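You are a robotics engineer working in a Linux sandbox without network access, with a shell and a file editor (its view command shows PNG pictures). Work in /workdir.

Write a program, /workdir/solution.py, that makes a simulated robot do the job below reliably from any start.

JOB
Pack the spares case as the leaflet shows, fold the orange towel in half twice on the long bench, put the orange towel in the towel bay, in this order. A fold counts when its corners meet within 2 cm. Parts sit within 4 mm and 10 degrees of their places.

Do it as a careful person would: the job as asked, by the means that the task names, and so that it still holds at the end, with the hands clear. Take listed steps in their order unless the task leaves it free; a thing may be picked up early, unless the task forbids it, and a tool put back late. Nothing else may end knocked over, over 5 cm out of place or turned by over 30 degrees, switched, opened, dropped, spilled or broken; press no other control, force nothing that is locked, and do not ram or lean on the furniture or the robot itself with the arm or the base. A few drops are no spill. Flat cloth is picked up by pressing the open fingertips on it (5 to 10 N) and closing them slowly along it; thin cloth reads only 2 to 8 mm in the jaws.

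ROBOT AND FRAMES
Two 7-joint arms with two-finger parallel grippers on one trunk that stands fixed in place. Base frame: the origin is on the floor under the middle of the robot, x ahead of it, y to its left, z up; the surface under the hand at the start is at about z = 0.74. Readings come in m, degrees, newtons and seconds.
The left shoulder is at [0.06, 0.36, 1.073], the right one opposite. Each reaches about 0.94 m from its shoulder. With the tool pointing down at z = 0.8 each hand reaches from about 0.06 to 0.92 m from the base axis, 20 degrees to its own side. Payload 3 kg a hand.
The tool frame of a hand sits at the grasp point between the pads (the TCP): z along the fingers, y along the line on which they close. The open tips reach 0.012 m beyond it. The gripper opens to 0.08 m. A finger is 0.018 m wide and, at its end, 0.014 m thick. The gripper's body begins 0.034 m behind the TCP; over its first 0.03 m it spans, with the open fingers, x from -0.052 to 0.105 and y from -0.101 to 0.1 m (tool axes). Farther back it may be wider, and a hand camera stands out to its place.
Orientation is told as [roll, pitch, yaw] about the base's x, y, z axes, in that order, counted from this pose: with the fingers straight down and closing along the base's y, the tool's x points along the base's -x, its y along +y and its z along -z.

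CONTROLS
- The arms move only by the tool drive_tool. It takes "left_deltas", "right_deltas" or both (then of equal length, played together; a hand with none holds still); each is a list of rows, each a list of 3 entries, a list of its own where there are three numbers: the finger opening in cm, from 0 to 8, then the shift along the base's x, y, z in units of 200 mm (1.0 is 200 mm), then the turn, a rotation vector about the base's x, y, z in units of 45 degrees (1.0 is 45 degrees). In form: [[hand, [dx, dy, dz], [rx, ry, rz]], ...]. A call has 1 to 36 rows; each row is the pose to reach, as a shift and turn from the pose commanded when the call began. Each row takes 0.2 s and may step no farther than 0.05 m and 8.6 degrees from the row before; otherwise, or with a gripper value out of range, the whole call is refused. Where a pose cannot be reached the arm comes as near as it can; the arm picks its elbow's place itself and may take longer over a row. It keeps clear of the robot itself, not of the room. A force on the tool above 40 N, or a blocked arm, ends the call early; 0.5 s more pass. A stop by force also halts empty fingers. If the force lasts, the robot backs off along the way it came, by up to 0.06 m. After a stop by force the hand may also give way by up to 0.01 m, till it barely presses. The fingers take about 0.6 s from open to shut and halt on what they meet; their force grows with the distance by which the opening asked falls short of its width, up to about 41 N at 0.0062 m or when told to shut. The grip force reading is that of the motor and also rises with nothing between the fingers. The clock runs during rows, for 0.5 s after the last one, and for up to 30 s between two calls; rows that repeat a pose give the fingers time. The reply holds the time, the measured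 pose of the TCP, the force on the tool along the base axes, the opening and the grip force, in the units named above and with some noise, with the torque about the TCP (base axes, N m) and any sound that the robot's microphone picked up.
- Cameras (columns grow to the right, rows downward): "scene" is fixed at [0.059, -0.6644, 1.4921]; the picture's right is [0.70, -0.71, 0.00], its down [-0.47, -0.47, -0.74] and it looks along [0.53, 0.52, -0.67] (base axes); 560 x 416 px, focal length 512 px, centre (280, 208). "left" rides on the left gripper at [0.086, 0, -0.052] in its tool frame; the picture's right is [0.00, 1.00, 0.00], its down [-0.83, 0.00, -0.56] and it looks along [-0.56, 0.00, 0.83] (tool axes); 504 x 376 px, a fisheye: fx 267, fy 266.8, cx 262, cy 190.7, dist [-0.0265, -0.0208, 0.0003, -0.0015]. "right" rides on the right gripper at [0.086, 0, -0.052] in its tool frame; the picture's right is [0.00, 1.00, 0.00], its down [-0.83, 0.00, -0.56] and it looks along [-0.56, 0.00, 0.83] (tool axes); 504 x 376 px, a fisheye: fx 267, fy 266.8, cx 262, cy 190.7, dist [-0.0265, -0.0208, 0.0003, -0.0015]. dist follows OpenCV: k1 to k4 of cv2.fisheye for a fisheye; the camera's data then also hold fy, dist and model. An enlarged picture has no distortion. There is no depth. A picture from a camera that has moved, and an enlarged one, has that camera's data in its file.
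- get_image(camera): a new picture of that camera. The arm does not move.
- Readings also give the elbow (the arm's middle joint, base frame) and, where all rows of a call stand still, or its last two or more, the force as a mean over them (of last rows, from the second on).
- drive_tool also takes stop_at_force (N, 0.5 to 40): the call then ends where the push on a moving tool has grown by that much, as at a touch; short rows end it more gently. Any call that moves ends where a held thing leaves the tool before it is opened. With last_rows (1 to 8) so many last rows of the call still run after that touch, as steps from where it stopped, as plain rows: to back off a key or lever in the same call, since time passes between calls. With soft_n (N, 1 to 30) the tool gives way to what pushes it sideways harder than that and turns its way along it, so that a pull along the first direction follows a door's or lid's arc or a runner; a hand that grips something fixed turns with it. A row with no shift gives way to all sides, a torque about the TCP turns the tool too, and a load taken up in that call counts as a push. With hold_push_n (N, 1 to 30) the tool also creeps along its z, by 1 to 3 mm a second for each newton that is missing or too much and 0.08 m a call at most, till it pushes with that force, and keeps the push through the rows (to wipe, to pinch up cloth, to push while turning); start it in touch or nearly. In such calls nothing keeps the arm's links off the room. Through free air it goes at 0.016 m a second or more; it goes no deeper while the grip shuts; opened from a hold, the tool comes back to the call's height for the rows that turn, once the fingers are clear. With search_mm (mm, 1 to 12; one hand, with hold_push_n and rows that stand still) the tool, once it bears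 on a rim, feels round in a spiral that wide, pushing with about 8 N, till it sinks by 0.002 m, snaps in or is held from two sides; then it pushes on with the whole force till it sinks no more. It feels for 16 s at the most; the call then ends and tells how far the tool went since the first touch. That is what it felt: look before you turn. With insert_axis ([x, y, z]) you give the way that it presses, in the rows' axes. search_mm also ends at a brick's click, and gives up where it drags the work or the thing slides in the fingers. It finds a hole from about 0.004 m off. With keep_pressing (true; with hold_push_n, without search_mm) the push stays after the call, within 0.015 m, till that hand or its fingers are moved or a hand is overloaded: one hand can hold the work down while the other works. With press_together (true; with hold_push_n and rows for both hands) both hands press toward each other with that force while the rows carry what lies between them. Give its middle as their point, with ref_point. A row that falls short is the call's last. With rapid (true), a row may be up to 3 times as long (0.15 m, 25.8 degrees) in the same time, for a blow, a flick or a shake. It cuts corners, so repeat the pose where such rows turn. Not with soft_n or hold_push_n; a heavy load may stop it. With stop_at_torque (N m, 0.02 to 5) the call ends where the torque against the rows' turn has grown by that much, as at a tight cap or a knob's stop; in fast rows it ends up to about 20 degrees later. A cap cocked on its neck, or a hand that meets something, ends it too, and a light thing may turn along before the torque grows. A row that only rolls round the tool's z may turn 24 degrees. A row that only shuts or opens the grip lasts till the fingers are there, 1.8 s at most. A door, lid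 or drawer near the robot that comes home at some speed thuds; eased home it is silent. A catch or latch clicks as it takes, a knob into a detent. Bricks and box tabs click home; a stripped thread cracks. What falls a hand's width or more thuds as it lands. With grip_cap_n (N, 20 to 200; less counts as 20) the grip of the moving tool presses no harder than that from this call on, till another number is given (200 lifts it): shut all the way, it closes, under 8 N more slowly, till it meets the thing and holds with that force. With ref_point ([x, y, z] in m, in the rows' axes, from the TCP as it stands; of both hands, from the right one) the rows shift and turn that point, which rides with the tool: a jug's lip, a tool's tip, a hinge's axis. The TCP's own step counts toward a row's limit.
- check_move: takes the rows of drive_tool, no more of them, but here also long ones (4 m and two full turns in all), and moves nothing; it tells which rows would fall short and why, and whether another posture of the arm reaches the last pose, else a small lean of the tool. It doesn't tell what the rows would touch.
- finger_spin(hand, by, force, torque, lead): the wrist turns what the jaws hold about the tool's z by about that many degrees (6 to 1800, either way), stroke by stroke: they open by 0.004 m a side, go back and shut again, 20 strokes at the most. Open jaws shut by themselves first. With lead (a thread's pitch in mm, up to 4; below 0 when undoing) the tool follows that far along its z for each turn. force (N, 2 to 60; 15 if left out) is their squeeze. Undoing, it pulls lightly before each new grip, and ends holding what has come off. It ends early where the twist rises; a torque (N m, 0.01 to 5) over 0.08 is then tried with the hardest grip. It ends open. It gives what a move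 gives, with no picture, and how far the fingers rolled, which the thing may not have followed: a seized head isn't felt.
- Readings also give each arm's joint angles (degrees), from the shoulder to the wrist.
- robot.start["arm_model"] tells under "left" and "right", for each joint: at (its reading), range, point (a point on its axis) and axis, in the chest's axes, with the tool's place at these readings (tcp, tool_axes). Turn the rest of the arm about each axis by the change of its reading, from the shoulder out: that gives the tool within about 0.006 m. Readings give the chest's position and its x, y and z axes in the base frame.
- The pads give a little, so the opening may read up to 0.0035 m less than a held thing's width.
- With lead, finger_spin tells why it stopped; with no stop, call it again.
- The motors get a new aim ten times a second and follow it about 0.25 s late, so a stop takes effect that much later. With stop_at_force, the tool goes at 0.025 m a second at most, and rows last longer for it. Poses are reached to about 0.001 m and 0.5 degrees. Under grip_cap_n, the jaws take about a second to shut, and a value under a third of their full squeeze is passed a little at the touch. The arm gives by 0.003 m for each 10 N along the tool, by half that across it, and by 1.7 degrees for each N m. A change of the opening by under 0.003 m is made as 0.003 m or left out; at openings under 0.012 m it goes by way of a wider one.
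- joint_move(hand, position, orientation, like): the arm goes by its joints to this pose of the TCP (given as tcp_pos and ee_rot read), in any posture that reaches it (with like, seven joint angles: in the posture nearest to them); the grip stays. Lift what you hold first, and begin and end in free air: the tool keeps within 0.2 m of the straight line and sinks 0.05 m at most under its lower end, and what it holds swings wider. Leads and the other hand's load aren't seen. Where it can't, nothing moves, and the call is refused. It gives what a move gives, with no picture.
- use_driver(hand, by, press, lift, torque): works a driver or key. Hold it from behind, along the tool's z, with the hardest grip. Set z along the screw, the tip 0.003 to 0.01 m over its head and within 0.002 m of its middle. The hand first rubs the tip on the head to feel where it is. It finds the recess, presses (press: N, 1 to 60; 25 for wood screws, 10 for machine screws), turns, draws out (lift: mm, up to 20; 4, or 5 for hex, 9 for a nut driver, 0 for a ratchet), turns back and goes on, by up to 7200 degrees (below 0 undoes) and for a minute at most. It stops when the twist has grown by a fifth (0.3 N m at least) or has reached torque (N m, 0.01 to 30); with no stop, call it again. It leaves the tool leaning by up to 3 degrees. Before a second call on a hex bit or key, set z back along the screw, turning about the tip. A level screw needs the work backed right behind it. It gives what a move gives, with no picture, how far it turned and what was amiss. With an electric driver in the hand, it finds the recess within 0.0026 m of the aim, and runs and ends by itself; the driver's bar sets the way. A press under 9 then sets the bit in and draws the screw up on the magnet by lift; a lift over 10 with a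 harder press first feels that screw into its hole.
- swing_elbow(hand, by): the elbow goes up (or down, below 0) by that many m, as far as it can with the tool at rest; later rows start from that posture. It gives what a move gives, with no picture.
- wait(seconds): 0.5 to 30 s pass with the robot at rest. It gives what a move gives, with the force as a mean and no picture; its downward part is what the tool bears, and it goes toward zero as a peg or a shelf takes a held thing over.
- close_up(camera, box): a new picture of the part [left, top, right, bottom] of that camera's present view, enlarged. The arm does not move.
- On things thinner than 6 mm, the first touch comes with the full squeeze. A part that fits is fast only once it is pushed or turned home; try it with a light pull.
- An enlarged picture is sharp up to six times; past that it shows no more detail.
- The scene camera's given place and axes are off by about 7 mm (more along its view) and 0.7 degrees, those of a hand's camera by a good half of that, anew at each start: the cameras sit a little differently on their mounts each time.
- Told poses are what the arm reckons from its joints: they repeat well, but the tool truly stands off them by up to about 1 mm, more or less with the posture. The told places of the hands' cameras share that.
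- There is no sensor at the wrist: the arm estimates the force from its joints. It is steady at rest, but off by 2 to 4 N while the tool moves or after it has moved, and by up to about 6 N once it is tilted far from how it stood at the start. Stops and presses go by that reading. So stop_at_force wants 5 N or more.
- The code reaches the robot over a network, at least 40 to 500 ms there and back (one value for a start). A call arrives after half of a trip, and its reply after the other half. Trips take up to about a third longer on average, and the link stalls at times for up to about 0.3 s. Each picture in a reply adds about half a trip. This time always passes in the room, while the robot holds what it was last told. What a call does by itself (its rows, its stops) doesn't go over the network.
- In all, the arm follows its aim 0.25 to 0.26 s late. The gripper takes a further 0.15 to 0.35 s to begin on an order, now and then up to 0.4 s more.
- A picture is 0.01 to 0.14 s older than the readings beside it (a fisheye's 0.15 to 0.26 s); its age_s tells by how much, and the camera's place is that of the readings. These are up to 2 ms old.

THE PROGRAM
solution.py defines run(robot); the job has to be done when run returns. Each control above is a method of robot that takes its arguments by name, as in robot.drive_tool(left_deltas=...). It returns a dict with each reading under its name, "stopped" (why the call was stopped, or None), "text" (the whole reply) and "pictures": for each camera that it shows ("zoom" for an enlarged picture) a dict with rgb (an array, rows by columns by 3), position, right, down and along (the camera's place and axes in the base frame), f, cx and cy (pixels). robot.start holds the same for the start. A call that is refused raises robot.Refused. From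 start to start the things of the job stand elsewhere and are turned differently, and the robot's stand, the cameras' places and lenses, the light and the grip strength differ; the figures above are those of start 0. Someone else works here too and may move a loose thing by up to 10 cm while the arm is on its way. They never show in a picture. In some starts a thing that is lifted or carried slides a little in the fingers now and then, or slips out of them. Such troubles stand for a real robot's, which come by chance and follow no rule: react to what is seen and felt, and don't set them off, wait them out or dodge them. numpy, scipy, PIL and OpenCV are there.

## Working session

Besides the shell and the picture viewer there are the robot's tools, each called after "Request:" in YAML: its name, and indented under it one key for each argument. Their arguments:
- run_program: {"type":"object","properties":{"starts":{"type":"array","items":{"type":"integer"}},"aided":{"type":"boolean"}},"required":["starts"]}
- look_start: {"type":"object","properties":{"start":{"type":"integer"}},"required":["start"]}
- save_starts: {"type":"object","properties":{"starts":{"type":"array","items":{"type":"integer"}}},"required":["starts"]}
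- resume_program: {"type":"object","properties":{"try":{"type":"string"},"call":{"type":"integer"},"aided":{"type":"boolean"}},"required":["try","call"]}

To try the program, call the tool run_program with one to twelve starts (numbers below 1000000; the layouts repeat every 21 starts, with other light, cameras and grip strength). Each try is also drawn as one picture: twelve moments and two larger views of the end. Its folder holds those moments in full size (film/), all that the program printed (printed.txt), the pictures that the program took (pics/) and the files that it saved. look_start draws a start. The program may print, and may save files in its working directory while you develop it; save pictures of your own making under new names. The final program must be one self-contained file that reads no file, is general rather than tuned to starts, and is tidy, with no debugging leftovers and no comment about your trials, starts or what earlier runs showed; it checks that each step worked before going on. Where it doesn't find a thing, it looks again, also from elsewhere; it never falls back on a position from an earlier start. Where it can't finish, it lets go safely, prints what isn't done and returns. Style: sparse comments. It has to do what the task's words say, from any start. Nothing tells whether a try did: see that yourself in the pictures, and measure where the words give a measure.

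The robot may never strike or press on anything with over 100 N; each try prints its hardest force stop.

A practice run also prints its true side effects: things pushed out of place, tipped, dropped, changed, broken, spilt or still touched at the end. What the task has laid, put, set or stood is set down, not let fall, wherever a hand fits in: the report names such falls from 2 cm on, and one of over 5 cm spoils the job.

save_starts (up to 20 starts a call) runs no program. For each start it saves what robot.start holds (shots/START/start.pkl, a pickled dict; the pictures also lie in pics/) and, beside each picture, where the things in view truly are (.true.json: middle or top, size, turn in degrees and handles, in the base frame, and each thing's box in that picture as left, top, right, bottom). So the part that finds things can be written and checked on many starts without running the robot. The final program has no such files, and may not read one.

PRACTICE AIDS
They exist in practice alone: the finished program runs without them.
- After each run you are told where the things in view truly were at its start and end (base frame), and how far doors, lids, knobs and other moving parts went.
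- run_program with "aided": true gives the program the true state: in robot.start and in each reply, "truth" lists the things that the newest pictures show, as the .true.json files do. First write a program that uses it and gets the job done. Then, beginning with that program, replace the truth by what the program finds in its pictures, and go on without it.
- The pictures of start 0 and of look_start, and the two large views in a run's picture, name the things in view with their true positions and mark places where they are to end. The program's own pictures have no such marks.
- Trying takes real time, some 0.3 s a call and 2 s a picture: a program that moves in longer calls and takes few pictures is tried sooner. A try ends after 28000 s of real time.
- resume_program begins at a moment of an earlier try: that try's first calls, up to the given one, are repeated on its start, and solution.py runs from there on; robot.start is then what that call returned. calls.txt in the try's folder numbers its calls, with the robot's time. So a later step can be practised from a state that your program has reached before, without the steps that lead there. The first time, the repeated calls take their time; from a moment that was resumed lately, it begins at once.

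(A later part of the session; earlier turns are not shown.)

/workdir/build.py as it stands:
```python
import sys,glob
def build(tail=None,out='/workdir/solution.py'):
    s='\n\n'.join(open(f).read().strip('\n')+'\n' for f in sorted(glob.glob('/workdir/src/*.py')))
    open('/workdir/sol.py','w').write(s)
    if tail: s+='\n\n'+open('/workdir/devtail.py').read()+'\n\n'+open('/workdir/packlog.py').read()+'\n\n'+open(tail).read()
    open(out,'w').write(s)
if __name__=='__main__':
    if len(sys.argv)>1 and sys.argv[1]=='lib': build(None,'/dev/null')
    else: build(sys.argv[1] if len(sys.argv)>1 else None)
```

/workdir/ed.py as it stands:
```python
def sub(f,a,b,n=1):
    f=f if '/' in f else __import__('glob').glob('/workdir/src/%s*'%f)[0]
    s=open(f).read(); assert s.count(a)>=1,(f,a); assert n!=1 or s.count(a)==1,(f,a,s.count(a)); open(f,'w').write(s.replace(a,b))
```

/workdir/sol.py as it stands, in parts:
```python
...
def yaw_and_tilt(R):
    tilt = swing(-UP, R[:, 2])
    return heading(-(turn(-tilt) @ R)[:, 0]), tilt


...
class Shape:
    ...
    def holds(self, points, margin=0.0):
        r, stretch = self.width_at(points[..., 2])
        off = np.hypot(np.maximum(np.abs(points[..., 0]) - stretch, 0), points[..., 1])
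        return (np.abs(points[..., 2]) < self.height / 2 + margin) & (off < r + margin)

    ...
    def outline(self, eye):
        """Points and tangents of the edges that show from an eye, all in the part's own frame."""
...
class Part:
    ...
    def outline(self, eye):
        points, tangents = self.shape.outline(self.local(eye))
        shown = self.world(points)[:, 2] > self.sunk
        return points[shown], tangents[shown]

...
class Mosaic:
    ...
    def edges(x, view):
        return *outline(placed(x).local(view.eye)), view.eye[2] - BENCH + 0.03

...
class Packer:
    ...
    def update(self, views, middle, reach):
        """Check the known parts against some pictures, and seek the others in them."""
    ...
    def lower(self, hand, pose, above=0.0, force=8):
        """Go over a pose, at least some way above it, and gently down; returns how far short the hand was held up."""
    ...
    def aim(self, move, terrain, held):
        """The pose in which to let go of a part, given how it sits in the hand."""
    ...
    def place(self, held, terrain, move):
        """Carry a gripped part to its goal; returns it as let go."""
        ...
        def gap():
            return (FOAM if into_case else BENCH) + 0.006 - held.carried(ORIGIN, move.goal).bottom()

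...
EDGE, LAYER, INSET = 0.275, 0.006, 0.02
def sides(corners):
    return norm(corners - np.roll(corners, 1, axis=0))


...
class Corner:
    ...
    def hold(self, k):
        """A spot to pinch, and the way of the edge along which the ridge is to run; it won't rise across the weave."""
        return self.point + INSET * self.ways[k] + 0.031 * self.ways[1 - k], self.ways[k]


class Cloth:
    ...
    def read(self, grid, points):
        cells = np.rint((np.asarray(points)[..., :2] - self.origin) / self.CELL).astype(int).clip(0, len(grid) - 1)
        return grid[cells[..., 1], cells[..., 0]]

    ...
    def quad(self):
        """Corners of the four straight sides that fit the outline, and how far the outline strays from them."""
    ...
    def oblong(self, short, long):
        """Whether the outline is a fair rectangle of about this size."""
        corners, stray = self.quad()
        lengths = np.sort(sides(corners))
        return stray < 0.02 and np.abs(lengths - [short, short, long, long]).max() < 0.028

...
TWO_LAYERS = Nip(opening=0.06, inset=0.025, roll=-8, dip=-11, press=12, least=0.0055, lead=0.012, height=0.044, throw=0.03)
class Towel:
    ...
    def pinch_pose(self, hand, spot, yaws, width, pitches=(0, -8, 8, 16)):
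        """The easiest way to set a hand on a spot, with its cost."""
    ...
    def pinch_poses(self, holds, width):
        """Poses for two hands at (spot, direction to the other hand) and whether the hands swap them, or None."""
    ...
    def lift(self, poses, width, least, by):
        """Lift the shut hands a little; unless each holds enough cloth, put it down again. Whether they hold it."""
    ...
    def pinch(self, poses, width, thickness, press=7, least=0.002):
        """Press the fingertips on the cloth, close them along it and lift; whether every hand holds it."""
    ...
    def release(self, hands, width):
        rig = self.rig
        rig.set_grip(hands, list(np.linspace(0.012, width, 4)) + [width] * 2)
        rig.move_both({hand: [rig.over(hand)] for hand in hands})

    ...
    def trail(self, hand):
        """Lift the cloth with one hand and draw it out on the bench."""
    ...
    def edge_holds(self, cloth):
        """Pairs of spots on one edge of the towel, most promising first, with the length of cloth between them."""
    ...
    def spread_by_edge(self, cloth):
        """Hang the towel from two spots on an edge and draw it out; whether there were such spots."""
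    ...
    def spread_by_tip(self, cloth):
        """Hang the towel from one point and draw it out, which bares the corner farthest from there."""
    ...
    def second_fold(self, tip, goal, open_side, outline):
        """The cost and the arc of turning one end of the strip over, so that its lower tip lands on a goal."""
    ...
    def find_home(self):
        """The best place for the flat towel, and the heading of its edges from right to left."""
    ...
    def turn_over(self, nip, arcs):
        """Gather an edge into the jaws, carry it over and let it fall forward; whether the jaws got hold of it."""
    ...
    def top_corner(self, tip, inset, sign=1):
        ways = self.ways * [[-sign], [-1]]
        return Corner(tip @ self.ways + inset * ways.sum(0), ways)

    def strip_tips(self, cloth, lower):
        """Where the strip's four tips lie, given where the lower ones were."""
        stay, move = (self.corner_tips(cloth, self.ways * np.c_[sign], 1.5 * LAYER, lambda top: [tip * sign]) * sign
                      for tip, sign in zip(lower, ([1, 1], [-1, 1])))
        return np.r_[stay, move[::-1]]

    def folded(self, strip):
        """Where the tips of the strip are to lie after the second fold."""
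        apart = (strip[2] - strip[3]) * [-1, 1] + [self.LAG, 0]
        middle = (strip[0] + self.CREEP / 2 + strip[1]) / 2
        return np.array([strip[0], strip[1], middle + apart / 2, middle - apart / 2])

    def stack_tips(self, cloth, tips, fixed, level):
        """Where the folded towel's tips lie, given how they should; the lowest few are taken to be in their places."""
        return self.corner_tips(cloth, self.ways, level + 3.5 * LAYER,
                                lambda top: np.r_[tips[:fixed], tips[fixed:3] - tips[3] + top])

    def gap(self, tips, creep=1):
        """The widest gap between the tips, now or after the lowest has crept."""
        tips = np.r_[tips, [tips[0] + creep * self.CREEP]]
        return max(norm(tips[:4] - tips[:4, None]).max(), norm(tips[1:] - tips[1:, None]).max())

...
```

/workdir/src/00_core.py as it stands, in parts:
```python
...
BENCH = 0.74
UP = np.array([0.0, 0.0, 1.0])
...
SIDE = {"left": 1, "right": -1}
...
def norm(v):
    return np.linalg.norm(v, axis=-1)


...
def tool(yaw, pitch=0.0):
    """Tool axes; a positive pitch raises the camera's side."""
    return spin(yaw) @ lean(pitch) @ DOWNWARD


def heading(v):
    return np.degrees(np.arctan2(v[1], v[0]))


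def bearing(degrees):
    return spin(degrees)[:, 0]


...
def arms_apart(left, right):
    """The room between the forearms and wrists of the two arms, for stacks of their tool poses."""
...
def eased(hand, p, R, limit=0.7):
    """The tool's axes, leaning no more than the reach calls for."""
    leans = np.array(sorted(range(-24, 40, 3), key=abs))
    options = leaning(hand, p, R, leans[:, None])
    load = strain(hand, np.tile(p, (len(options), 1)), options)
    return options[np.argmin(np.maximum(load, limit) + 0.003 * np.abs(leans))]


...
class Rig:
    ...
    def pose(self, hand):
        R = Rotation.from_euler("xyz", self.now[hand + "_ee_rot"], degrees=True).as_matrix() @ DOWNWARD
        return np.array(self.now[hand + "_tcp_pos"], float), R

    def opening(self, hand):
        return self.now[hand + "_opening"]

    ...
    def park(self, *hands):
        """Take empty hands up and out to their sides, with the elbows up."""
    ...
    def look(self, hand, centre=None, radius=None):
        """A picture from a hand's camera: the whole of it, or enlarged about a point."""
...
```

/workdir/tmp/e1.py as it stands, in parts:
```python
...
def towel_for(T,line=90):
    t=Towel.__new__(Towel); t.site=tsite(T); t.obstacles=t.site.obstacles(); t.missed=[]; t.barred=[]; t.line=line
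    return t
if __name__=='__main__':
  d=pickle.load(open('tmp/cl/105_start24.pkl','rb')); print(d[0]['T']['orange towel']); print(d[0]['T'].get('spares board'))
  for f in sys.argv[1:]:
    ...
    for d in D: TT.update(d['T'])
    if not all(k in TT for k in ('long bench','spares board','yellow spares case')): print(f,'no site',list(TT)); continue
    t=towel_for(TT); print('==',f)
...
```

View /workdir/tmp/o.png

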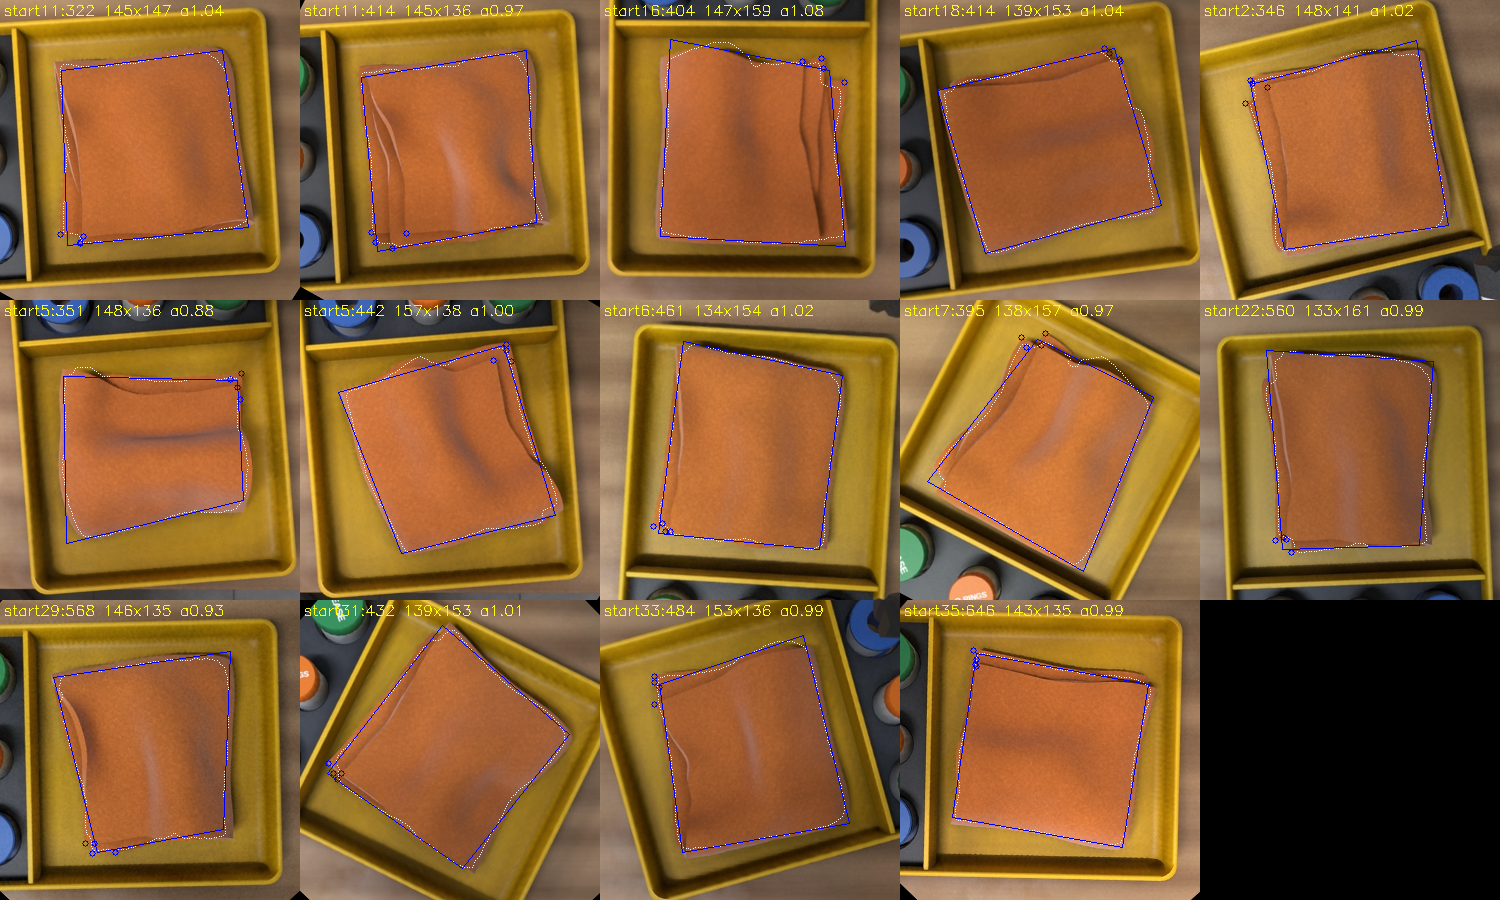

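```bash
cd /workdir && cat > tmp/ed1.py <<'EOF'
import sys; sys.path.insert(0,'/workdir')
from ed import sub
sub('60','''        corners, stray = self.quad()
        lengths = np.sort(sides(corners))
        return stray < 0.02 and np.abs(lengths - [short, short, long, long]).max() < 0.028
''','''        size = np.sort(cv2.minAreaRect(np.float32(self.outline[:, :2]))[1])
        return np.abs(size - [short, long]).max() < 0.032 and self.mask.sum() * self.CELL ** 2 > 0.78 * size.prod()
''')
sub('70','height=0.044, throw=0.03)','height=0.044, throw=0.032)')
sub('70','LAG, SKEW = 0.023, 0.009','LAG, SKEW = 0.025, 0.009')
sub('70','''        self.ways, self.hem = None, -site.bench.axes[:, 1]
''','''        self.ways, self.hem = None, -site.bench.axes[:, 1]
        # Whether a hand held more than one layer in the last lay, and how far the second fold tends to pass its aim.
        self.doubled, self.overshoot = False, np.zeros(2)
''')
sub('70','''        pitches = (0, -8, 8, 16) if norm(chord) > 0.15 else (-8, -15)
        found = [self.pinch_pose(hand, spot, [heading(way)], width, pitches)
                 for hand, (spot, way) in zip(SIDE, holds[::swap])]
        poses, costs = zip(*found)
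        if max(costs) < 0.9 and arms_apart(*poses) > 0.045 and abs(heading(chord) - 90) < 56 and norm(chord) > 0.12:
            return dict(zip(SIDE, poses)), swap
        return None
''','''        if abs(heading(chord) - 90) > 72 or norm(chord) < 0.12:
            return None
        for pitches in [(0, -8, 8, 16), (-8, -15), (-18,)][int(norm(chord) < 0.15):]:
            poses, costs = zip(*[self.pinch_pose(hand, spot, [heading(way)], width, pitches)
                                 for hand, (spot, way) in zip(SIDE, holds[::swap])])
            if max(costs) < 0.9 and arms_apart(*poses) > 0.045:
                return dict(zip(SIDE, poses)), swap
        return None
''')
sub('70','''    def lift(self, poses, width, least, by):
        """Lift the shut hands a little; unless each holds enough cloth, put it down again. Whether they hold it."""''',
'''    def lift(self, poses, width, by, least, most=np.inf):
        """Lift the shut hands a little; unless each holds as much cloth as wanted, put it down. Whether they hold it."""''')
sub('70','''        empty = [hand for hand in poses if rig.opening(hand) < least]
        if empty:
            self.missed += [poses[hand][0] for hand in empty]''','''        amiss = [hand for hand in poses if not least < rig.opening(hand) < most]
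        if amiss:
            self.missed += [poses[hand][0] for hand in amiss]''')
sub('70','return not empty','return not amiss')
sub('70','press=7, least=0.002):','press=7, least=0.002, most=np.inf):')
sub('70','self.lift(poses, width, least, 0.025 * UP)','self.lift(poses, width, 0.025 * UP, least, most)')
sub('70','self.lift(poses, nip.opening, nip.least, np.mean([p[2] - p[1] for p, _ in arcs.values()], axis=0))','self.lift(poses, nip.opening, np.mean([p[2] - p[1] for p, _ in arcs.values()], axis=0), nip.least)')
sub('70','''        """Both hands on a line, with their cameras outward."""
        poses = {}
        for hand, side in SIDE.items():
            p = middle + side * span / 2 * bearing(line)
            poses[hand] = p, eased(hand, p, tool(line + 90 + 90 * side, -10 * (span < 0.15)))
        return poses

    def lay_end(self, sense, span, width, length, run, hands=SIDE):
        """Where the hands end, and the heading of their line, to lay a cloth of this size near its folding place."""''',
'''        """Both hands on a line, with their cameras outward; they lean apart as far as the arms need."""
        poses = {}
        for pitch in (0, -10, -20)[int(0 < span < 0.15):]:
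            for hand, side in SIDE.items():
                p = middle + side * span / 2 * bearing(line)
                poses[hand] = p, eased(hand, p, tool(line + 90 + 90 * side, pitch))
            if not span or arms_apart(*poses.values()) > 0.045:
                break
        return poses

    def lay_end(self, sense, span, width, length, run, hands=SIDE, slants=(0, -12, 12)):
        """Where the hands end, and the heading of their line, to lay a cloth of this size near its folding place."""''')
sub('70','''        for line in self.line + np.array([0, -12, 12]):
''','''        for slant in slants:
            line = self.line + slant
''')
sub('70','0.002 * abs(line - self.line)','0.002 * abs(abs(slant) - slants[0])')
sub('70','''        holding = [hand for hand in SIDE if rig.opening(hand) > 0.0015]
        if len(holding) < 2:
            self.place = middle
            rig.park(*[hand for hand in SIDE if hand not in holding])
            for hand in holding:
                self.trail(hand)
            return
''','''        # Two corners in one hand keep a fold from falling open.
        holding = sorted((hand for hand in SIDE if rig.opening(hand) > 0.0015), key=rig.opening)
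        thickest = max(map(rig.opening, SIDE))
        stuck, self.doubled = thickest > (0.0058 if self.doubled else 0.008), thickest > 0.0058
        if len(holding) < 2 or stuck:
            self.place, spare = middle, [hand for hand in SIDE if hand not in holding[:1]]
            self.release(spare, 0.045)
            rig.park(*spare)
            for hand in holding[:1]:
                self.trail(hand)
            return
''')
sub('70','''        """Lift the cloth with one hand and draw it out on the bench."""
        rig = self.rig
        end, line = self.lay_end(-1, 0, 0.2, 0.35, 0, [hand])
''','''        """Lift the cloth with one hand and draw it out on the bench, aslant so that both hands can take its edges."""
        rig, self.doubled = self.rig, False
        end, line = self.lay_end(-1, 0, 0.11, 0.34, 0, [hand], (52, -52, 40, -40))
''')
sub('70','''    def spread_by_tip(self, cloth):
        """Hang the towel from one point and draw it out, which bares the corner farthest from there."""''',
'''    def spread_by_tip(self, cloth, press=7, most=np.inf):
        """Hang the towel from one point and draw it out, which bares the farthest corner; whether it got a hold."""''')
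sub('70','''        if self.pinch({hand: pose}, 0.042, max(cloth.read(cloth.height, pose[0]), 0) + 0.012):
            self.trail(hand)

    def draw_out(self, cloth, corners=None):
        """One step toward a flat towel; by the corners of its top layer, if these are known."""
        cloth.corners = corners or cloth.corners
        if not self.spread_by_edge(cloth):
            self.spread_by_tip(cloth)
''','''        held = self.pinch({hand: pose}, 0.042, max(cloth.read(cloth.height, pose[0]), 0) + 0.012, press, most=most)
        if held:
            self.trail(hand)
        return held

    def draw_out(self, cloth, corners=None):
        """One step toward a flat towel; by the corners of its top layer, if these are known."""
        cloth.corners = corners or cloth.corners
        if not self.spread_by_edge(cloth):
            self.spread_by_tip(cloth)

    def unfold(self, cloth, tip):
        """Draw the folded towel out by its topmost corner; where more layers come along, take it farther in."""
        for inset, most in ((0.011, 0.0068), (0.022, 0.0068), (0.032, np.inf)):
            cloth.corners = [self.top_corner(tip, inset)]
            if self.spread_by_tip(cloth, 5, most):
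                break
''')
sub('70','''                if cost < 1.1:
                    return plan
''','''                if cost < 1.1:
                    self.doubled = False
                    return plan
''')
sub('70','''        for _ in range(3):
            cloth = self.look(2)
            strip = self.strip_tips(cloth, lower @ self.ways.T + self.SLIDE)
            tips = self.folded(strip)
            if not cloth.oblong(EDGE / 2, EDGE) or self.gap(tips) > tolerance:
                self.draw_out(cloth, [self.top_corner(strip[1], 0.004), self.top_corner(strip[2], 0.004, -1)])
                return None
            tip, goal = np.array([strip[3], tips[3]]) @ self.ways + BENCH * UP
            cost, arcs = self.second_fold(tip, goal, self.ways[1], cloth.outline)
            if cost < 1.15 and self.turn_over(TWO_LAYERS, arcs):
                break
        self.place = lower[0] - EDGE / 4 * self.ways.sum(0)
        cloth = self.look(4)
        tips = self.stack_tips(cloth, tips, 2, 0)
        if not cloth.oblong(EDGE / 2, EDGE / 2) or self.gap(tips) > tolerance:
            self.draw_out(cloth, [self.top_corner(tips[3], 0.011)])
            return None
        return cloth, tips
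''','''        for misses in itertools.count():
            cloth = self.look(2)
            strip = self.strip_tips(cloth, lower @ self.ways.T + self.SLIDE)
            aims = self.folded(strip)
            tip, goal = np.array([strip[3], aims[3] - self.overshoot]) @ self.ways + BENCH * UP
            cost, arcs = self.second_fold(tip, goal, self.ways[1], cloth.outline)
            if not cloth.oblong(EDGE / 2, EDGE) or self.gap(aims) > tolerance + 0.0015 or cost > 1.15 or misses > 2:
                self.draw_out(cloth, [self.top_corner(strip[1], 0.004), self.top_corner(strip[2], 0.004, -1)])
                return None
            if self.turn_over(TWO_LAYERS, arcs):
                break
        self.place = lower[0] - EDGE / 4 * self.ways.sum(0)
        cloth = self.look(4)
        tips, neat = self.stack_tips(cloth, aims, 2, 0), cloth.oblong(EDGE / 2, EDGE / 2)
        if neat and norm(tips[3] - aims[3]) < 0.03:
            self.overshoot += [0.7, 0.4] * (tips[3] - aims[3])
        if not neat or self.gap(tips) > tolerance + 0.005:
            self.unfold(cloth, tips[3])
            return None
        return cloth, tips
''')
sub('70','''                self.draw_out(cloth, [self.top_corner(tips[3], 0.011)])
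                return False''','''                self.unfold(cloth, tips[3])
                return False''')
EOF
python3 tmp/ed1.py && python3 build.py lib && cat packlog.py | sed -n '/Towel/,$p' | cut -c1-260 && grep -n 'def over' -A8 src/00_core.py && grep -n '^SAFE\|SAFE =' src/*.py
```

```text
_wrap(Towel,'look',_lk)
for _n in ('spread_by_edge','spread_by_tip','in_bay','put_away'): _wrap(Towel,_n,lambda r,*a,_n=_n: log(' ',_n,r))
_wrap(Towel,'lay_end',lambda r,s,sense,span,w,l,*a: log('  lay to',np.round(r[0]-(l/2-.028)*bearing(r[1]-90*sense),3)[:2],round(r[1]),'sense',sense,'span %.2f'%span))
_wrap(Towel,'find_home',lambda r,s: log('HOME',r))
_wrap(Towel,'plan_folds',lambda r,s,c,o: sys._getframe(2).f_code.co_name=='spread' and log('  plan cost %.2f'%r[0],'way',round(heading(r[1][1].mean(0)-c.mean(0))),'end',round(heading(r[1][1][0]-r[1][1][1]))))
IDX=[None]
def _C(): return np.array(SPY[0].T['orange towel']['own_corners']) if 'orange towel' in SPY[0].T else None
def _uv(s,d): return np.round(np.asarray(d)@s.ways.T*1000).astype(int).tolist()
def _spr(r,s):
    C=_C()
    if C is not None:
        lo=r[1]; a,a2=norm(C-lo[:,None]).argmin(1); rest=[k for k in range(4) if k not in (a,a2)]; b,b2=sorted(rest,key=lambda k: norm(C[k]-C[a])); IDX[0]=[a,b,b2,a2],C
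        log('  FLAT sil-true',np.round((lo-C[[a,a2]])[:,:2]*1000).astype(int).tolist())
_wrap(Towel,'spread',_spr)
def _mm(a): return np.round(np.asarray(a)*1000).astype(int).tolist()
def _st(r,s,c,lo):
    t=''
    if IDX[0] and _C() is not None: k,C0=IDX[0]; T=_C()[k]@s.ways.T; t='TRUE %s A moved %s err %s'%(_mm([T[1]-T[0],T[2]-T[3]]),_mm(T[[0,3]]-C0[k][[0,3]]@s.ways.T),_mm(r-T))
    AIM[0]=s.folded(r); log('  STRIP est',_mm([r[1]-r[0],r[2]-r[3]]),'gap %.1f'%(s.gap(AIM[0])*1000),t)
_wrap(Towel,'strip_tips',_st)
AIM=[None]
def _tt(r,s,c,tips,fixed,level):
    t=''
    if IDX[0] and _C() is not None: T=_C()[IDX[0][0]]@s.ways.T; t="TRUE %s gap %.1f"%(_mm(T[1:]-T[0]),s.gap(T,0)*1000)+(" A'-aim %s A moved %s"%(_mm(T[3]-tips[3]),_mm(T[0]-tips[0])) if fixed else '')
    log('  STACK est',_mm(r[1:]-r[0]),'gap %.1f %.1f'%(s.gap(r,0)*1000,s.gap(r)*1000),t)
_wrap(Towel,'stack_tips',_tt)
_wrap(Towel,'lift',lambda r,s,poses,*a: log('  lift',r,[(h[0],np.round(poses[h][0][:2],3).tolist(),s.rig.opening(h)) for h in poses]))
_wrap(Towel,'fold_twice',lambda r,s,*a: log('FOLDED' if r else 'FOLD FAILED','t=%.0f'%SPY[0].time))
def verdict():
    T=SPY[0].T; t=T.get('yellow spares case')
    if not t: return
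    c=Slab(t['centre'],t['yaw'],CASE_HALF); out=[]
    for sh in SHAPES:
        p=_tr(sh)
        if p: out.append('%s %.1f/%d'%(sh.name.split()[0][:4]+sh.name.split()[-1][:2],norm(c.local(np.array(p['centre']))-at(sh.pocket,FLOOR+sh.height/2))*1000,p['tilt']))
    log('END',*out)
_unw=Rig.unwind
def _unw2(s,h,p,R):
    q=s.now[h+'_joint angles']; t=SPY[0].time; r=_unw(s,h,p,R); log('  unwind',h,r,np.round(q).astype(int),'->',np.round(s.now[h+'_joint angles']).astype(int),'%.1fs'%(SPY[0].time-t)); return r
Rig.unwind=_unw2
_drv=Rig.drive
def _drv2(s,rows,**o):
    r=_drv(s,rows,**o)
    if r=='out of reach': log('  SHORT',sys._getframe(2).f_code.co_name,re.findall(r'(\w+) hand out of reach.*?\((row.*?degrees)',s.now['text']))
    return r
Rig.drive=_drv2
PHASE=[None]
_to=Towel.turn_over
def _to2(s,nip,arcs):
    C=_C()
    if C is not None and IDX[0]:
        PHASE[0]=s,C; h,(p,R)=list(arcs.items())[0]
        log('  ARC',[h[0] for h in arcs],'camera v %.0f'%(R[0][:,0]@s.ways[1]),'pitch %.0f'%(90-angle(R[0][:,0],UP)),'roll %.0f'%angle(R[0][:,1],R[-1][:,1]))
    try: return _to(s,nip,arcs)
    finally: PHASE[0]=None
Towel.turn_over=_to2
_drv3=Rig.drive
def _drv4(s,rows,**o):
    r=_drv3(s,rows,**o)
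    if PHASE[0] and len(rows)==1:
        tw,C0=PHASE[0]; k=IDX[0][0]; D=(_C()-C0)[k]@tw.ways.T; h=list(rows)[0]; T=(_C()[k]-s.pose(h)[0])@tw.ways.T
        f=sys._getframe(2).f_code.co_name
        if s.pose(h)[0][2]<.88: log('    ph',f[:9],'A',_mm(D[0]),'B',_mm(D[1]),"| tcp->B'",_mm(T[2]),"A'",_mm(T[3]),'z',_mm(_C()[k][:,2]-BENCH),'g %.1f'%(s.opening(h)*1000),'tcp z %.0f'%((s.pose(h)[0][2]-BENCH)*1000),(r or '')[:30])
    return r
Rig.drive=_drv4
371:    def over(self, hand, height=SAFE):
372-        p, R = self.pose(hand)
373-        return at(p, max(p[2], height)), R
374-
375-    def park(self, *hands):
376-        """Take empty hands up and out to their sides, with the elbows up."""
377-        homes = {hand: (np.array([0.4, 0.63 * SIDE[hand], 1.05]), tool(0)) for hand in hands}
378-        away = [hand for hand in hands if self.miss(hand, *homes[hand]) > 0.02]
379-        if away and self.move_both({hand: [self.over(hand), homes[hand]] for hand in away}):
src/00_core.py:20:SAFE, TALLEST = 0.9, 0.825
```

```bash
cd /workdir && cat > tmp/e4.py <<'EOF'
import sys,pickle,glob,time; sys.path.insert(0,'/workdir'); sys.path.insert(0,'/workdir/tmp')
from e1 import *
n=k=0
for f in sorted(glob.glob('tmp/cl/*.pkl')):
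    D=pickle.load(open(f,'rb')); TT={}
    for d in D: TT.update(d['T'])
    if not all(k in TT for k in ('long bench','spares board','yellow spares case')): continue
    t=towel_for(TT); t.home,t.line=t.find_home(); s=''
    for d in D:
        c=d['c']; C=np.array(d['T']['orange towel']['own_corners'])
        if not any('spread_by_edge False' in l for l in d['log']): continue
        n+=1
        for holds,span in t.edge_holds(c):
            p=t.pinch_poses(holds,.04)
            if p:
                ids=''.join(str(e.argmin()) if e.min()<.05 else 'x' for e in [norm((C-s_)[:,:2]) for s_,_ in holds]); ch=p[0]['left'][0]-p[0]['right'][0]
                s+=' %d:%s h%.0f L%.0f t%.0f'%(d['n'],ids,heading(ch),norm(ch)*1000,yaw_and_tilt(p[0]['left'][1])[1]); k+=1; break
    t0=time.time(); e=[t.lay_end(-1,0,.11,.34,0,[h],(52,-52,40,-40)) for h in SIDE]
    print(f[7:-4],t.home[:2],round(t.line),[(a[:2],round(b)) for a,b in e],'%.1fs'%(time.time()-t0),s)
print(k,'of',n)
EOF
python3 tmp/e4.py
```

```text
Traceback (most recent call last):
  File "/workdir/tmp/e4.py", line 8, in <module>
    t=towel_for(TT); t.home,t.line=t.find_home(); s=''
                                   ~~~~~~~~~~~^^
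  File "/workdir/sol.py", line 2632, in find_home
    options = sorted(options, key=lambda option: effort(option, np.zeros((1, 3))))[:6]
              ~~~~~~^^^^^^^^^^^^^^^^^^^^^^^^^^^^^^^^^^^^^^^^^^^^^^^^^^^^^^^^^^^^^^
  File "/workdir/sol.py", line 2632, in <lambda>
    options = sorted(options, key=lambda option: effort(option, np.zeros((1, 3))))[:6]
                                                 ~~~~~~^^^^^^^^^^^^^^^^^^^^^^^^^^
  File "/workdir/sol.py", line 2623, in effort
    return 0.6 * cost + np.mean([self.plan_folds(square.corners(BENCH)[[0, 2, 6, 4]], square.border(BENCH))[0]
                                 ~~~~~~~~~~~~~~~^^^^^^^^^^^^^^^^^^^^^^^^^^^^^^^^^^^^^^^^^^^^^^^^^^^^^^^^^^^
  File "/workdir/sol.py", line 2610, in plan_folds
    wavy = 0.04 * (angle(tips[0] - goals[0], self.hem) < 45)
                                             ^^^^^^^^
AttributeError: 'Towel' object has no attribute 'hem'
```

```bash
cd /workdir && sed -i 's/t.line=line/t.line=line; t.hem=-t.site.bench.axes[:,1]/' tmp/e1.py && python3 tmp/e4.py
```

```text
Traceback (most recent call last):
  File "/workdir/tmp/e4.py", line 17, in <module>
    s+=' %d:%s h%.0f L%.0f t%.0f'%(d['n'],ids,heading(ch),norm(ch)*1000,yaw_and_tilt(p[0]['left'][1])[1]); k+=1; break
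       ~~~~~~~~~~~~~~~~~~~~~~~~~~^~~~~~~~~~~~~~~~~~~~~~~~~~~~~~~~~~~~~~~~~~~~~~~~~~~~~~~~~~~~~~~~~~~~~~~~
TypeError: only length-1 arrays can be converted to Python scalars
```

```bash
cd /workdir && cat src/55_packing.py; sed -n '/inflator/p;/PLAN\|SEARCH\|FEEL\|lower\|placed\|picked/p' runs/105_start25/log.txt | tail -42 | cut -c1-190
```

```text
# ---------------------------------------------------------------- packing the case

class Packer:
    """Takes the parts to their pockets, by way of the bench where one move will not do."""

    def __init__(self, rig, site):
        self.rig, self.site = rig, site
        self.packed, self.set_down, self.shunned, self.doubted = set(), set(), [], []
        self.last_seen, self.case_known, self.rechecked = {}, False, set()

    # Keeping track of the parts and the case

    def note(self, shape, part):
        site = self.site
        self.packed.discard(shape)
        if not part:
            self.last_seen[shape] = site.parts.pop(shape).centre if shape in site.parts else self.last_seen.get(shape)
            return
        site.parts[shape] = part
        if shape in self.set_down and site.seated(part):
            self.packed.add(shape)

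    def update(self, views, middle, reach):
        """Check the known parts against some pictures, and seek the others in them."""
        for view in views:
            weigh(view, self.site)
        for a, b in itertools.combinations(self.doubted, 2):
            if a.shape is b.shape and norm(a.centre - b.centre) < 0.015:
                explain(a, views)
        for shape in sorted(SHAPES, key=lambda shape: (shape not in self.packed, MATERIALS.index(shape.key))):
            part = self.site.parts.get(shape)
            if part and shape not in self.packed and sum(view.sees(view.project(part.skin())).all() for view in views) > 1:
                part = confirm(part, self.site, views)
                self.note(shape, part)
            if not part:
                part = find_part(shape, self.site, views, middle, reach)
                self.note(shape, part)
            if part:
                explain(part, views, shape in self.packed)

    def survey(self):
        rig, site = self.rig, self.site
        middle = at(site.board.centre, BENCH + 0.02) + 0.04 * site.bench.axes[:, 0]
        views = circle(rig, "left", middle, 0.4, [middle + k * 0.11 * site.board.axes[:, 1] for k in (-1, 1)], 0.2)
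        site.board, _ = snap_slab(site.board, views, rectangle(BOARD_HALF, BOARD_TOP), [0.008, 0.004, 0.002, 0.0015],
                                  mount=rig.mount["left"])
        self.update(views, site.board.centre, 0.36)

    def survey_case(self):
        """Find the case's exact place; returns the pictures of it."""
        rig, site = self.rig, self.site
        for attempt in range(3):
            if attempt:
                rig.park(*SIDE)
                self.move_case(look_round(rig, lambda mosaic: find_case(mosaic, site.bench)))
            middle = at(site.case.world(FOAM_MIDDLE), FOAM)
            views = circle(rig, "right", middle, 0.3, [middle], 0.13)
            mount = rig.mount["right"].copy()
            case, support = fit_case(site.case, [masked(view, site.parts.values()) for view in views], self.unpacked(), 0.03,
                                     None if self.packed else mount)
            if support > 0.35:
                rig.mount["right"], self.case_known = mount, True
                self.move_case(case)
                return views
        raise Trouble("the case is not in sight")

    def unpacked(self):
        return [shape for shape in SHAPES if shape not in self.packed]

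    def move_case(self, case):
        old, self.site.case = self.site.case, case
        for shape, part in self.site.parts.items():
            if old.distance(part.centre) < 0:
                self.site.parts[shape] = part.carried((old.centre, old.axes), (case.centre, case.axes))

    def search(self, shape):
        """Look where a part was last seen, then farther and farther from there."""
        site = self.site
        last = self.last_seen.get(shape)
        last = at(site.board.centre if last is None else last, BENCH + 0.02)
        places = [at(site.bench.world([x, y, 0]), BENCH + 0.02) for x in np.arange(-0.82, 0.2, 0.25) for y in (-0.29, -0.05)]
        for place in [last] + sorted(places, key=lambda place: norm(place - last)):
            hand = "left" if place[1] > 0 else "right"
            if norm((place - SHOULDER[hand])[:2]) < 0.9:
                self.update(circle(self.rig, hand, place, 0.33, [place], 0.17), place, 0.24)
            if shape in site.parts:
                return
        self.doubted.clear()
        raise Trouble(f"the {shape.name} is not in sight")

    def glance(self, hand, part):
        """Look closely at a part and note where it is now."""
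        shape = part.shape
        view = self.rig.look(hand, part.centre, shape.height / 2 + 0.025)
        weigh(view, self.site)
        view = masked(view, self.site.parts.values(), part)
        found = confirm(part, self.site, [view]) or find_part(shape, self.site, [view], part.centre, 0.05)
        if found:
            found = orient(found, view)
        else:
            self.doubted.append(part)
        self.note(shape, found)
        return found

    def examine(self, part, ways):
        """Glance at a part along the easiest of some ways."""
        eyes = part.centre + 0.24 * unit(ways)
        hand, eye = min(itertools.product(SIDE, eyes), key=lambda option: viewpoint(*option, part.centre, 0)[1])
        self.rig.park(OTHER[hand])
        self.rig.face(hand, eye, part.centre)
        return self.glance(hand, part)

    def inspect(self):
        """Look at all the pockets again, and closely at those in doubt."""
        site, views = self.site, self.survey_case()
        for view in views:
            weigh(view, site)
        for shape in [shape for shape in SHAPES if shape in self.packed]:
            seat = site.seat(shape)
            self.note(shape, confirm(seat, site, [masked(view, site.parts.values(), seat) for view in views]))
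            for yaw in (180, 90, 270):
                if shape not in self.packed:
                    self.examine(seat, [UP + 0.4 * bearing(yaw + by) for by in (0, -40, 40)])

    # Moving

    def travel(self, hand, terrain, pose, lift, load=np.zeros((0, 3)), grip=None):
        """Cross over all that is on the bench, no higher than need be, and stop at least some way above a pose."""
        rig, bench, start, routes = self.rig, self.site.bench, self.rig.pose(hand), []
        points = np.r_[terrain.SKIN + 0.06 * terrain.WAYS, load]
        (middle,), (turned,) = route(hand, start, pose, [0.5])
        for pull in (0, 0.1, 0.2):
            stops = [start, (middle - pull * bench.axes[:, 1], turned), pose]
            p, R = (np.concatenate(stack) for stack in zip(*[route(hand, *leg, np.linspace(0, 1, 20))
                                                            for leg in zip(stops, stops[1:])]))
            height = 0.025 - terrain.headroom(points @ R.transpose(0, 2, 1) + p[:, None] * [1, 1, 0])[:, 1].min()
            routes.append((height + pull * (0.4 if bench.distance(stops[1][0]) < -0.1 else 9), height, stops))
        _, height, (start, middle, end) = min(routes, key=lambda option: option[0])
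        hover = max(pose[0][2] + lift, TALLEST - (points @ pose[1][2]).min())
        if start[0][2] < height - 0.01:
            self.rise(hand, height - start[0][2])
            if len(load):
                self.check_grip(hand)
        stops = [(at(p, max(height, z)), R) for (p, R), z in ((middle, (start[0][2] + hover) / 2), (end, hover))]
        stops += [(at(end[0], hover), end[1])] * int(height > hover + 0.02)
        rig.go({hand: stops}, grip=grip, rest=1)

    def lower(self, hand, pose, above=0.0, force=8):
        """Go over a pose, at least some way above it, and gently down; returns how far short the hand was held up."""
        rig, (p, R) = self.rig, pose
        for _ in range(2):
            start = rig.pose(hand)
            top = max(start[0][2] - p[2], above)
            over = at(start[0], p[2] + top), start[1]
            count = int(rows_needed(hand, over, (p + top * UP, R))) + 1
            poses = [over, *zip(*route(hand, over, (p + top * UP, R), np.arange(1, count + 1) / count))]
            heights = np.r_[np.arange(top - 0.005, 0.008, -0.005), np.arange(min(top, 0.008) - 0.002, 0, -0.002), 0]
            poses += [(p + height * UP, R) for height in heights]
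            if not rig.drive({hand: [(*stop, rig.asked[hand]) for stop in poses]}, stop_at_force=force):
                return 0.0
            if rig.asked[hand] == 0 and not self.holding(hand):
                break
            above = 0.0
        return rig.pose(hand)[0][2] - p[2]

    def feel_in(self, hand, pose):
        """Feel round the rim of a pocket till the part sinks; returns how far short of its pose the hand stays."""
        self.check_grip(hand)
        self.rig.set_grip([hand], [0] * 3, hold_push_n=6, search_mm=4, insert_axis=[0, 0, -1])
        return self.rig.pose(hand)[0][2] - pose[0][2]

    def rise(self, hand, by):
        p, R = self.rig.pose(hand)
        self.rig.move(hand, (p + min(by, 0.012) * UP, R), (p + by * UP, R), rest=1)

    def holding(self, hand):
        return self.rig.asked[hand] == 0 and self.rig.opening(hand) > 0.003

    def check_grip(self, hand):
        if not self.holding(hand):
            raise Trouble("the part has slipped out")

    def pick(self, part, terrain, move):
        """Returns the gripped part in the tool's frame, or None if it is not where it was thought to be."""
        rig, hand, shape = self.rig, move.hand, part.shape
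        rig.park(OTHER[hand])
        rig.untwist(hand)
        self.travel(hand, terrain, move.pose, 0.06, grip=move.opening)
        found = self.glance(hand, part)
        if not found or shape in self.packed:
            return None
        if norm(found.centre - part.centre) > 0.006 or angle(found.axis, part.axis) > 12:
            return None
        change = turn(swing(part.axis, found.axis)) if shape.round else found.axes @ part.axes.T
        move.pose = found.centre + change @ (move.pose[0] - part.centre), change @ move.pose[1]
        if self.lower(hand, move.pose) > 0.003:
            raise Trouble("something is in the way")
        rig.set_grip([hand], [0, 0])
        if not (0.5 * move.width if shape.soft else move.width - 0.005) < rig.opening(hand) < move.girth + 0.004:
            self.doubted.append(found)
            raise Trouble("the part is not gripped")
        p, R = rig.pose(hand)
        return Part(shape, (found.centre - p) @ R * [1, 0, 1], move.hold.R[0].T)

    def measure(self, move, held):
        """Look at the part in the hand and at the case below it; returns the part in the tool's frame."""
        rig, site, hand, shape = self.rig, self.site, move.hand, held.shape
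        self.check_grip(hand)
        pose = rig.pose(hand)
        expected = held.carried(ORIGIN, pose)
        view = masked(rig.look(hand, expected.centre, shape.height / 2 + 0.018), site.parts.values(), expected)
        part = fit_held(expected, view, min((rig.opening(hand) + 0.0012) / move.width, 1) if shape.soft else 1)
        if not move.goals.in_case:
            change = turn(swing(expected.axis, part.axis)) if part and angle(expected.axis, part.axis) > 8 else np.eye(3)
            return expected.carried(pose, (pose[0], change @ pose[1])).carried(pose, ORIGIN)
        part = part or expected
        view = masked(rig.look(hand, at(site.seat(shape).centre, FOAM), 0.075), [part, *site.parts.values()])
        edges = foam_edges(self.unpacked())
        case, support = snap_slab(site.case, [view], edges, [0.003, 0.002, 0.0015], yellowness, firm=True)
        if support > 0.22:
            self.move_case(case)
        elif support < 0.1 or shape not in self.rechecked:
            self.rechecked.add(shape)
            self.case_known = False
            raise Trouble("the case may have moved")
        return part.carried(pose, ORIGIN)

    def aim(self, move, terrain, held):
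        """The pose in which to let go of a part, given how it sits in the hand."""
        goals = pocket_goals(self.site, held.shape) if move.goals.in_case else move.goals
        hold = Holds(held.local(np.zeros((1, 3))), held.axes.T[None], move.hold.width, move.hold.girth, 0)
        p, R = (stack[0] for stack in hold.poses(goals.centres, goals.axes))
        cost = goals.costs(move.hand, terrain, hold, lenient=True)[0]
        cost += 0.02 * angle(R[..., 0], move.goal[1][:, 0]) + 10 * norm((p - move.goal[0])[:, :2])
        if cost.min() > move.cost + 2.5:
            raise Trouble("the part has slid too far in the fingers")
        return p[cost.argmin()], R[cost.argmin()]

    def place(self, held, terrain, move):
        """Carry a gripped part to its goal; returns it as let go."""
        rig, hand, into_case = self.rig, move.hand, move.goals.in_case

        def gap():
            return (FOAM if into_case else BENCH) + 0.006 - held.carried(ORIGIN, move.goal).bottom()

        self.travel(hand, terrain, move.goal, 0.03, held.skin())
        for _ in range(3):
            self.check_grip(hand)
            self.lower(hand, (move.goal[0] + gap() * UP, move.goal[1]))
            held = self.measure(move, held)
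            p, R = move.goal = self.aim(move, terrain, held)
            if into_case:
                if self.lower(hand, move.goal, gap() - 0.002, 6) < 0.003 or self.feel_in(hand, move.goal) < 0.003:
                    break
            elif self.lower(hand, (p - 0.003 * UP, R), gap(), 6) < 0.014:
                break
        else:
            self.case_known = not into_case
            raise Trouble("the part does not go down")
        self.check_grip(hand)
        part = held.carried(ORIGIN, rig.pose(hand))
        rig.set_grip([hand], [move.girth + 2 * move.goals.play] * 2)
        self.rise(hand, 0.065)
        return self.site.seat(part.shape) if into_case else part.moved(np.r_[0, 0, BENCH - part.bottom(), 0, 0, 0])

    def give_up(self, shape, terrain, move):
        """Put a part that is still in the hand back where it came from, and forget where it is."""
        rig, hand = self.rig, move.hand
        if self.holding(hand) and rig.miss(hand, *move.pose) > 0.005:
            try:
                self.travel(hand, terrain, move.pose, 0.03, box_corners([-0.02] * 3, [0.02, 0.02, 0.06]))
            except Trouble:
                move.pose = at(rig.pose(hand)[0], BENCH + TIP), rig.pose(hand)[1]
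            if self.holding(hand):
                self.lower(hand, move.pose, force=6)
        self.note(shape, None)
        if rig.asked[hand] == 0:
            self.last_seen[shape] = rig.pose(hand)[0]
            rig.set_grip([hand], [move.opening] * 2)
        self.rise(hand, 0.08)
        self.shunned.append(move.pose)

    def transfer(self, part):
        shape, terrain = part.shape, Terrain(self.site, part.shape)
        move = plan_move(self.site, terrain, part, self.shunned)
        if not move and self.site.seated(part):
            self.set_down.add(shape)
            self.note(shape, part)
            return
        if not move and part.score > 0.6:
            raise Trouble(f"there is no room to take the {shape.name}")
        if not move:
            self.doubted.append(part)
            self.note(shape, None)
            return
        try:
            held = self.pick(part, terrain, move)
            if held:
                del self.site.parts[shape]
                self.set_down.discard(shape)
                part = self.site.parts[shape] = self.place(held, terrain, move)
                if move.goals.in_case:
                    self.set_down.add(shape)
                    self.glance(move.hand, part)
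        except FAULTS:
            self.give_up(shape, terrain, move)

    def pack(self, shape):
        for _ in range(10):
            if not self.case_known:
                self.survey_case()
            if shape not in self.site.parts:
                self.search(shape)
            if shape in self.packed:
                return
            part, seat = self.site.parts[shape], self.site.seat(shape)
            for other in self.site.parts.values():
                if other is not part and norm((other.skin() - seat.centre)[:, :2]).min() < shape.radius:
                    raise Trouble(f"the {other.shape.name} lies over the pocket of the {shape.name}")
            if shape.key in TWO_FACED and 50 < part.tilt() < 130:
                part = self.examine(part, [UP + end * part.axis for end in (1, -1)])
            if part:
                self.transfer(part)

    def pack_all(self):
        """Go through the leaflet's steps, then again for whatever a last look finds amiss; returns what is left."""
        for attempt in range(3):
            wanted = self.unpacked()
            for shape in wanted:
                try:
                    self.pack(shape)
                except FAULTS as trouble:
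                    print(f"Passing over a part for now: {trouble}.")
                    self.rig.park(*SIDE)
            self.inspect()
            if not self.unpacked() or (attempt and self.unpacked() == wanted):
                break
        return self.unpacked()
[230]   placed valve stopper c[0.4196 0.1406 0.7545] tilt 90.0 sup 0.00 | err [ 1.6  3.6 -0.5] ttilt 90
[230] PLAN t=464 valve stopper right cost 0.30 hold [-3.  0. 30.] pitch -40 w 29.2 bench [0.412 0.154 0.758] [0.422 0.137 0.77 ]
[234]   picked 28.4
[240]   lower left 6.8 [0.6, -0.8, 0.3] stopped in row 5 (right hand): the force on the tool changed by as muc
[242]   placed valve stopper c[0.4201 0.1398 0.755 ] tilt 0.1 sup 0.00 | err [0.1 1.8 0. ] ttilt 0
[242] PLAN t=489 valve stopper right cost 0.17 hold [ 0.  0. 30.] pitch 0 w 29.2 case [0.42 0.14 0.77] [ 0.446 -0.395  0.775]
[246]   picked 28.6
[254]   placed valve stopper c[ 0.4462 -0.3927  0.76  ] tilt 0.0 sup 0.00 | err [1.2 2.3 0. ] ttilt 0
[255] PLAN t=512 valve stopper right cost 0.62 hold [ 0.  0. 34.] pitch 35 w 29.2 case [ 0.448 -0.396  0.78 ] [ 0.446 -0.393  0.779]
[257]   not picked 37.6
[257] PLAN t=519 inflator nipple right cost 1.13 hold [ 0.  0. 46.] pitch 35 w 8.8 case [0.546 0.357 0.794] [ 0.539 -0.402  0.791]
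[257] PLAN t=519 inflator nipple right cost 1.13 hold [ 0.  0. 46.] pitch 35 w 8.8 case [0.546 0.357 0.794] [ 0.539 -0.402  0.791]
[261]   confirm inflator nipple c[0.5445 0.3578 0.7696] tilt 0.1 sc 0.63 con 0.42 m 0.52 odds 0.00 sup 0.77 | err [-0.5  0.8  0.6] ttilt 0
[263]   picked 8.1
[268]   held inflator nipple c[ 0.5367 -0.4093  0.7848] tilt 13.5 sup 0.00 | err [-2.3 -7.3 -0.2] ttilt 2 shift(tool) [-6.9 -0.1 -4.8] swing 13.6 con 0.07
[271]   lower left 10.0 [2.5, -1.5, 0.9] stopped in row 4 (right hand): the force on the tool changed by as muc
[272]   FEEL left 0.5 [-0.4 -4.2  0.5] [0.8, 0.5, 1.5] stopped in row 3 (right hand): it sank and bears again, or is held from two sides; the commanded pose is now the measured one ['the rig
[274]   placed inflator nipple c[ 0.5393 -0.4031  0.7665] tilt 0.0 sup 0.00 | err [4.3 3.9 0.5] ttilt 27
[274]   placed inflator nipple c[ 0.5393 -0.4031  0.7665] tilt 0.0 sup 0.00 | err [4.3 3.9 0.5] ttilt 27
[275]   confirm inflator nipple c[ 0.5395 -0.402   0.7665] tilt 0.0 sc 0.25 con 0.22 m 0.22 odds -0.05 sup 0.48 | err [4.5 5.  0.5] ttilt 27
[275] PACKED inflator nipple t=571
[275] PLAN t=571 torch battery right cost 0.22 hold [ 0.  0. 50.] pitch -24 w 18.0 case [0.396 0.378 0.798] [ 0.404 -0.39   0.795]
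[277]   not picked 27.1
[277] PLAN t=577 torch battery left cost 0.88 hold [ 8.  0. 30.] pitch 140 w 18.0 bench [0.396 0.388 0.783] [0.42  0.138 0.757]
[282]   picked 17.4
[288]   lower left 4.6 [-0.6, 0.9, 2.9] stopped in row 5 (left hand): the force on the tool changed by as much
[290]   placed torch battery c[0.4201 0.1401 0.7489] tilt 90.0 sup 0.00 | err [ 9.1 -1.9 -0.1] ttilt 90
[294] PLAN t=624 torch battery right cost 0.46 hold [ 8.  0. 40.] pitch 70 w 18.0 bench [0.411 0.135 0.758] [0.474 0.145 0.78 ]
[298]   picked 17.4
[306]   placed torch battery c[0.4804 0.1405 0.7723] tilt 0.4 sup 0.00 | err [-0.6  0.5  0.3] ttilt 0
[306] PLAN t=650 torch battery right cost 0.07 hold [ 0.  0. 64.] pitch 0 w 18.0 case [0.48  0.141 0.804] [ 0.404 -0.39   0.809]
[310]   picked 17.6
[319]   placed torch battery c[ 0.4036 -0.3902  0.7772] tilt 0.0 sup 0.00 | err [0.6 0.8 0.2] ttilt 0
[326]   confirm inflator nipple c[ 0.5383 -0.402   0.766 ] tilt 0.1 sc 0.05 con 0.01 m 0.21 odds -0.05 sup 0.26 | err [3.3 5.  0. ] ttilt 27
[328]   confirm inflator nipple c[ 0.5386 -0.4015  0.7665] tilt 0.0 sc 0.09 con 0.02 m 0.31 odds -0.05 sup 0.26 | err [3.6 5.5 0.5] ttilt 27
[328]   find inflator nipple inflator nipple c[ 0.5358 -0.4065  0.7648] tilt 89.3 sc 0.36 con 0.31 m 0.50 odds -0.15 sup 0.48 | err [ 0.8  0.5 -1.2] ttilt 27
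[330]   confirm inflator nipple c[ 0.5383 -0.4018  0.7665] tilt 0.0 sc 0.11 con 0.08 m 0.20 odds -0.05 sup 0.41 | err [3.3 5.2 0.5] ttilt 27
[330]   find inflator nipple inflator nipple c[ 0.5357 -0.4004  0.7666] tilt 81.6 sc 0.39 con 0.34 m 0.49 odds -0.15 sup 0.64 | err [0.7 6.6 0.6] ttilt 27
[332]   confirm inflator nipple c[ 0.5388 -0.4016  0.7665] tilt 0.0 sc 0.20 con 0.02 m 0.57 odds -0.05 sup 0.29 | err [3.8 5.4 0.5] ttilt 27
[332]   find inflator nipple inflator nipple c[ 0.5341 -0.408   0.7705] tilt 165.2 sc 0.39 con 0.39 m 0.39 odds -0.15 sup 0.79 | err [-0.9 -1.   4.5] ttilt 27
[332] INSPECTED ['inflator nipple'] t=694
[339] INSPECTED ['inflator nipple'] t=708
```

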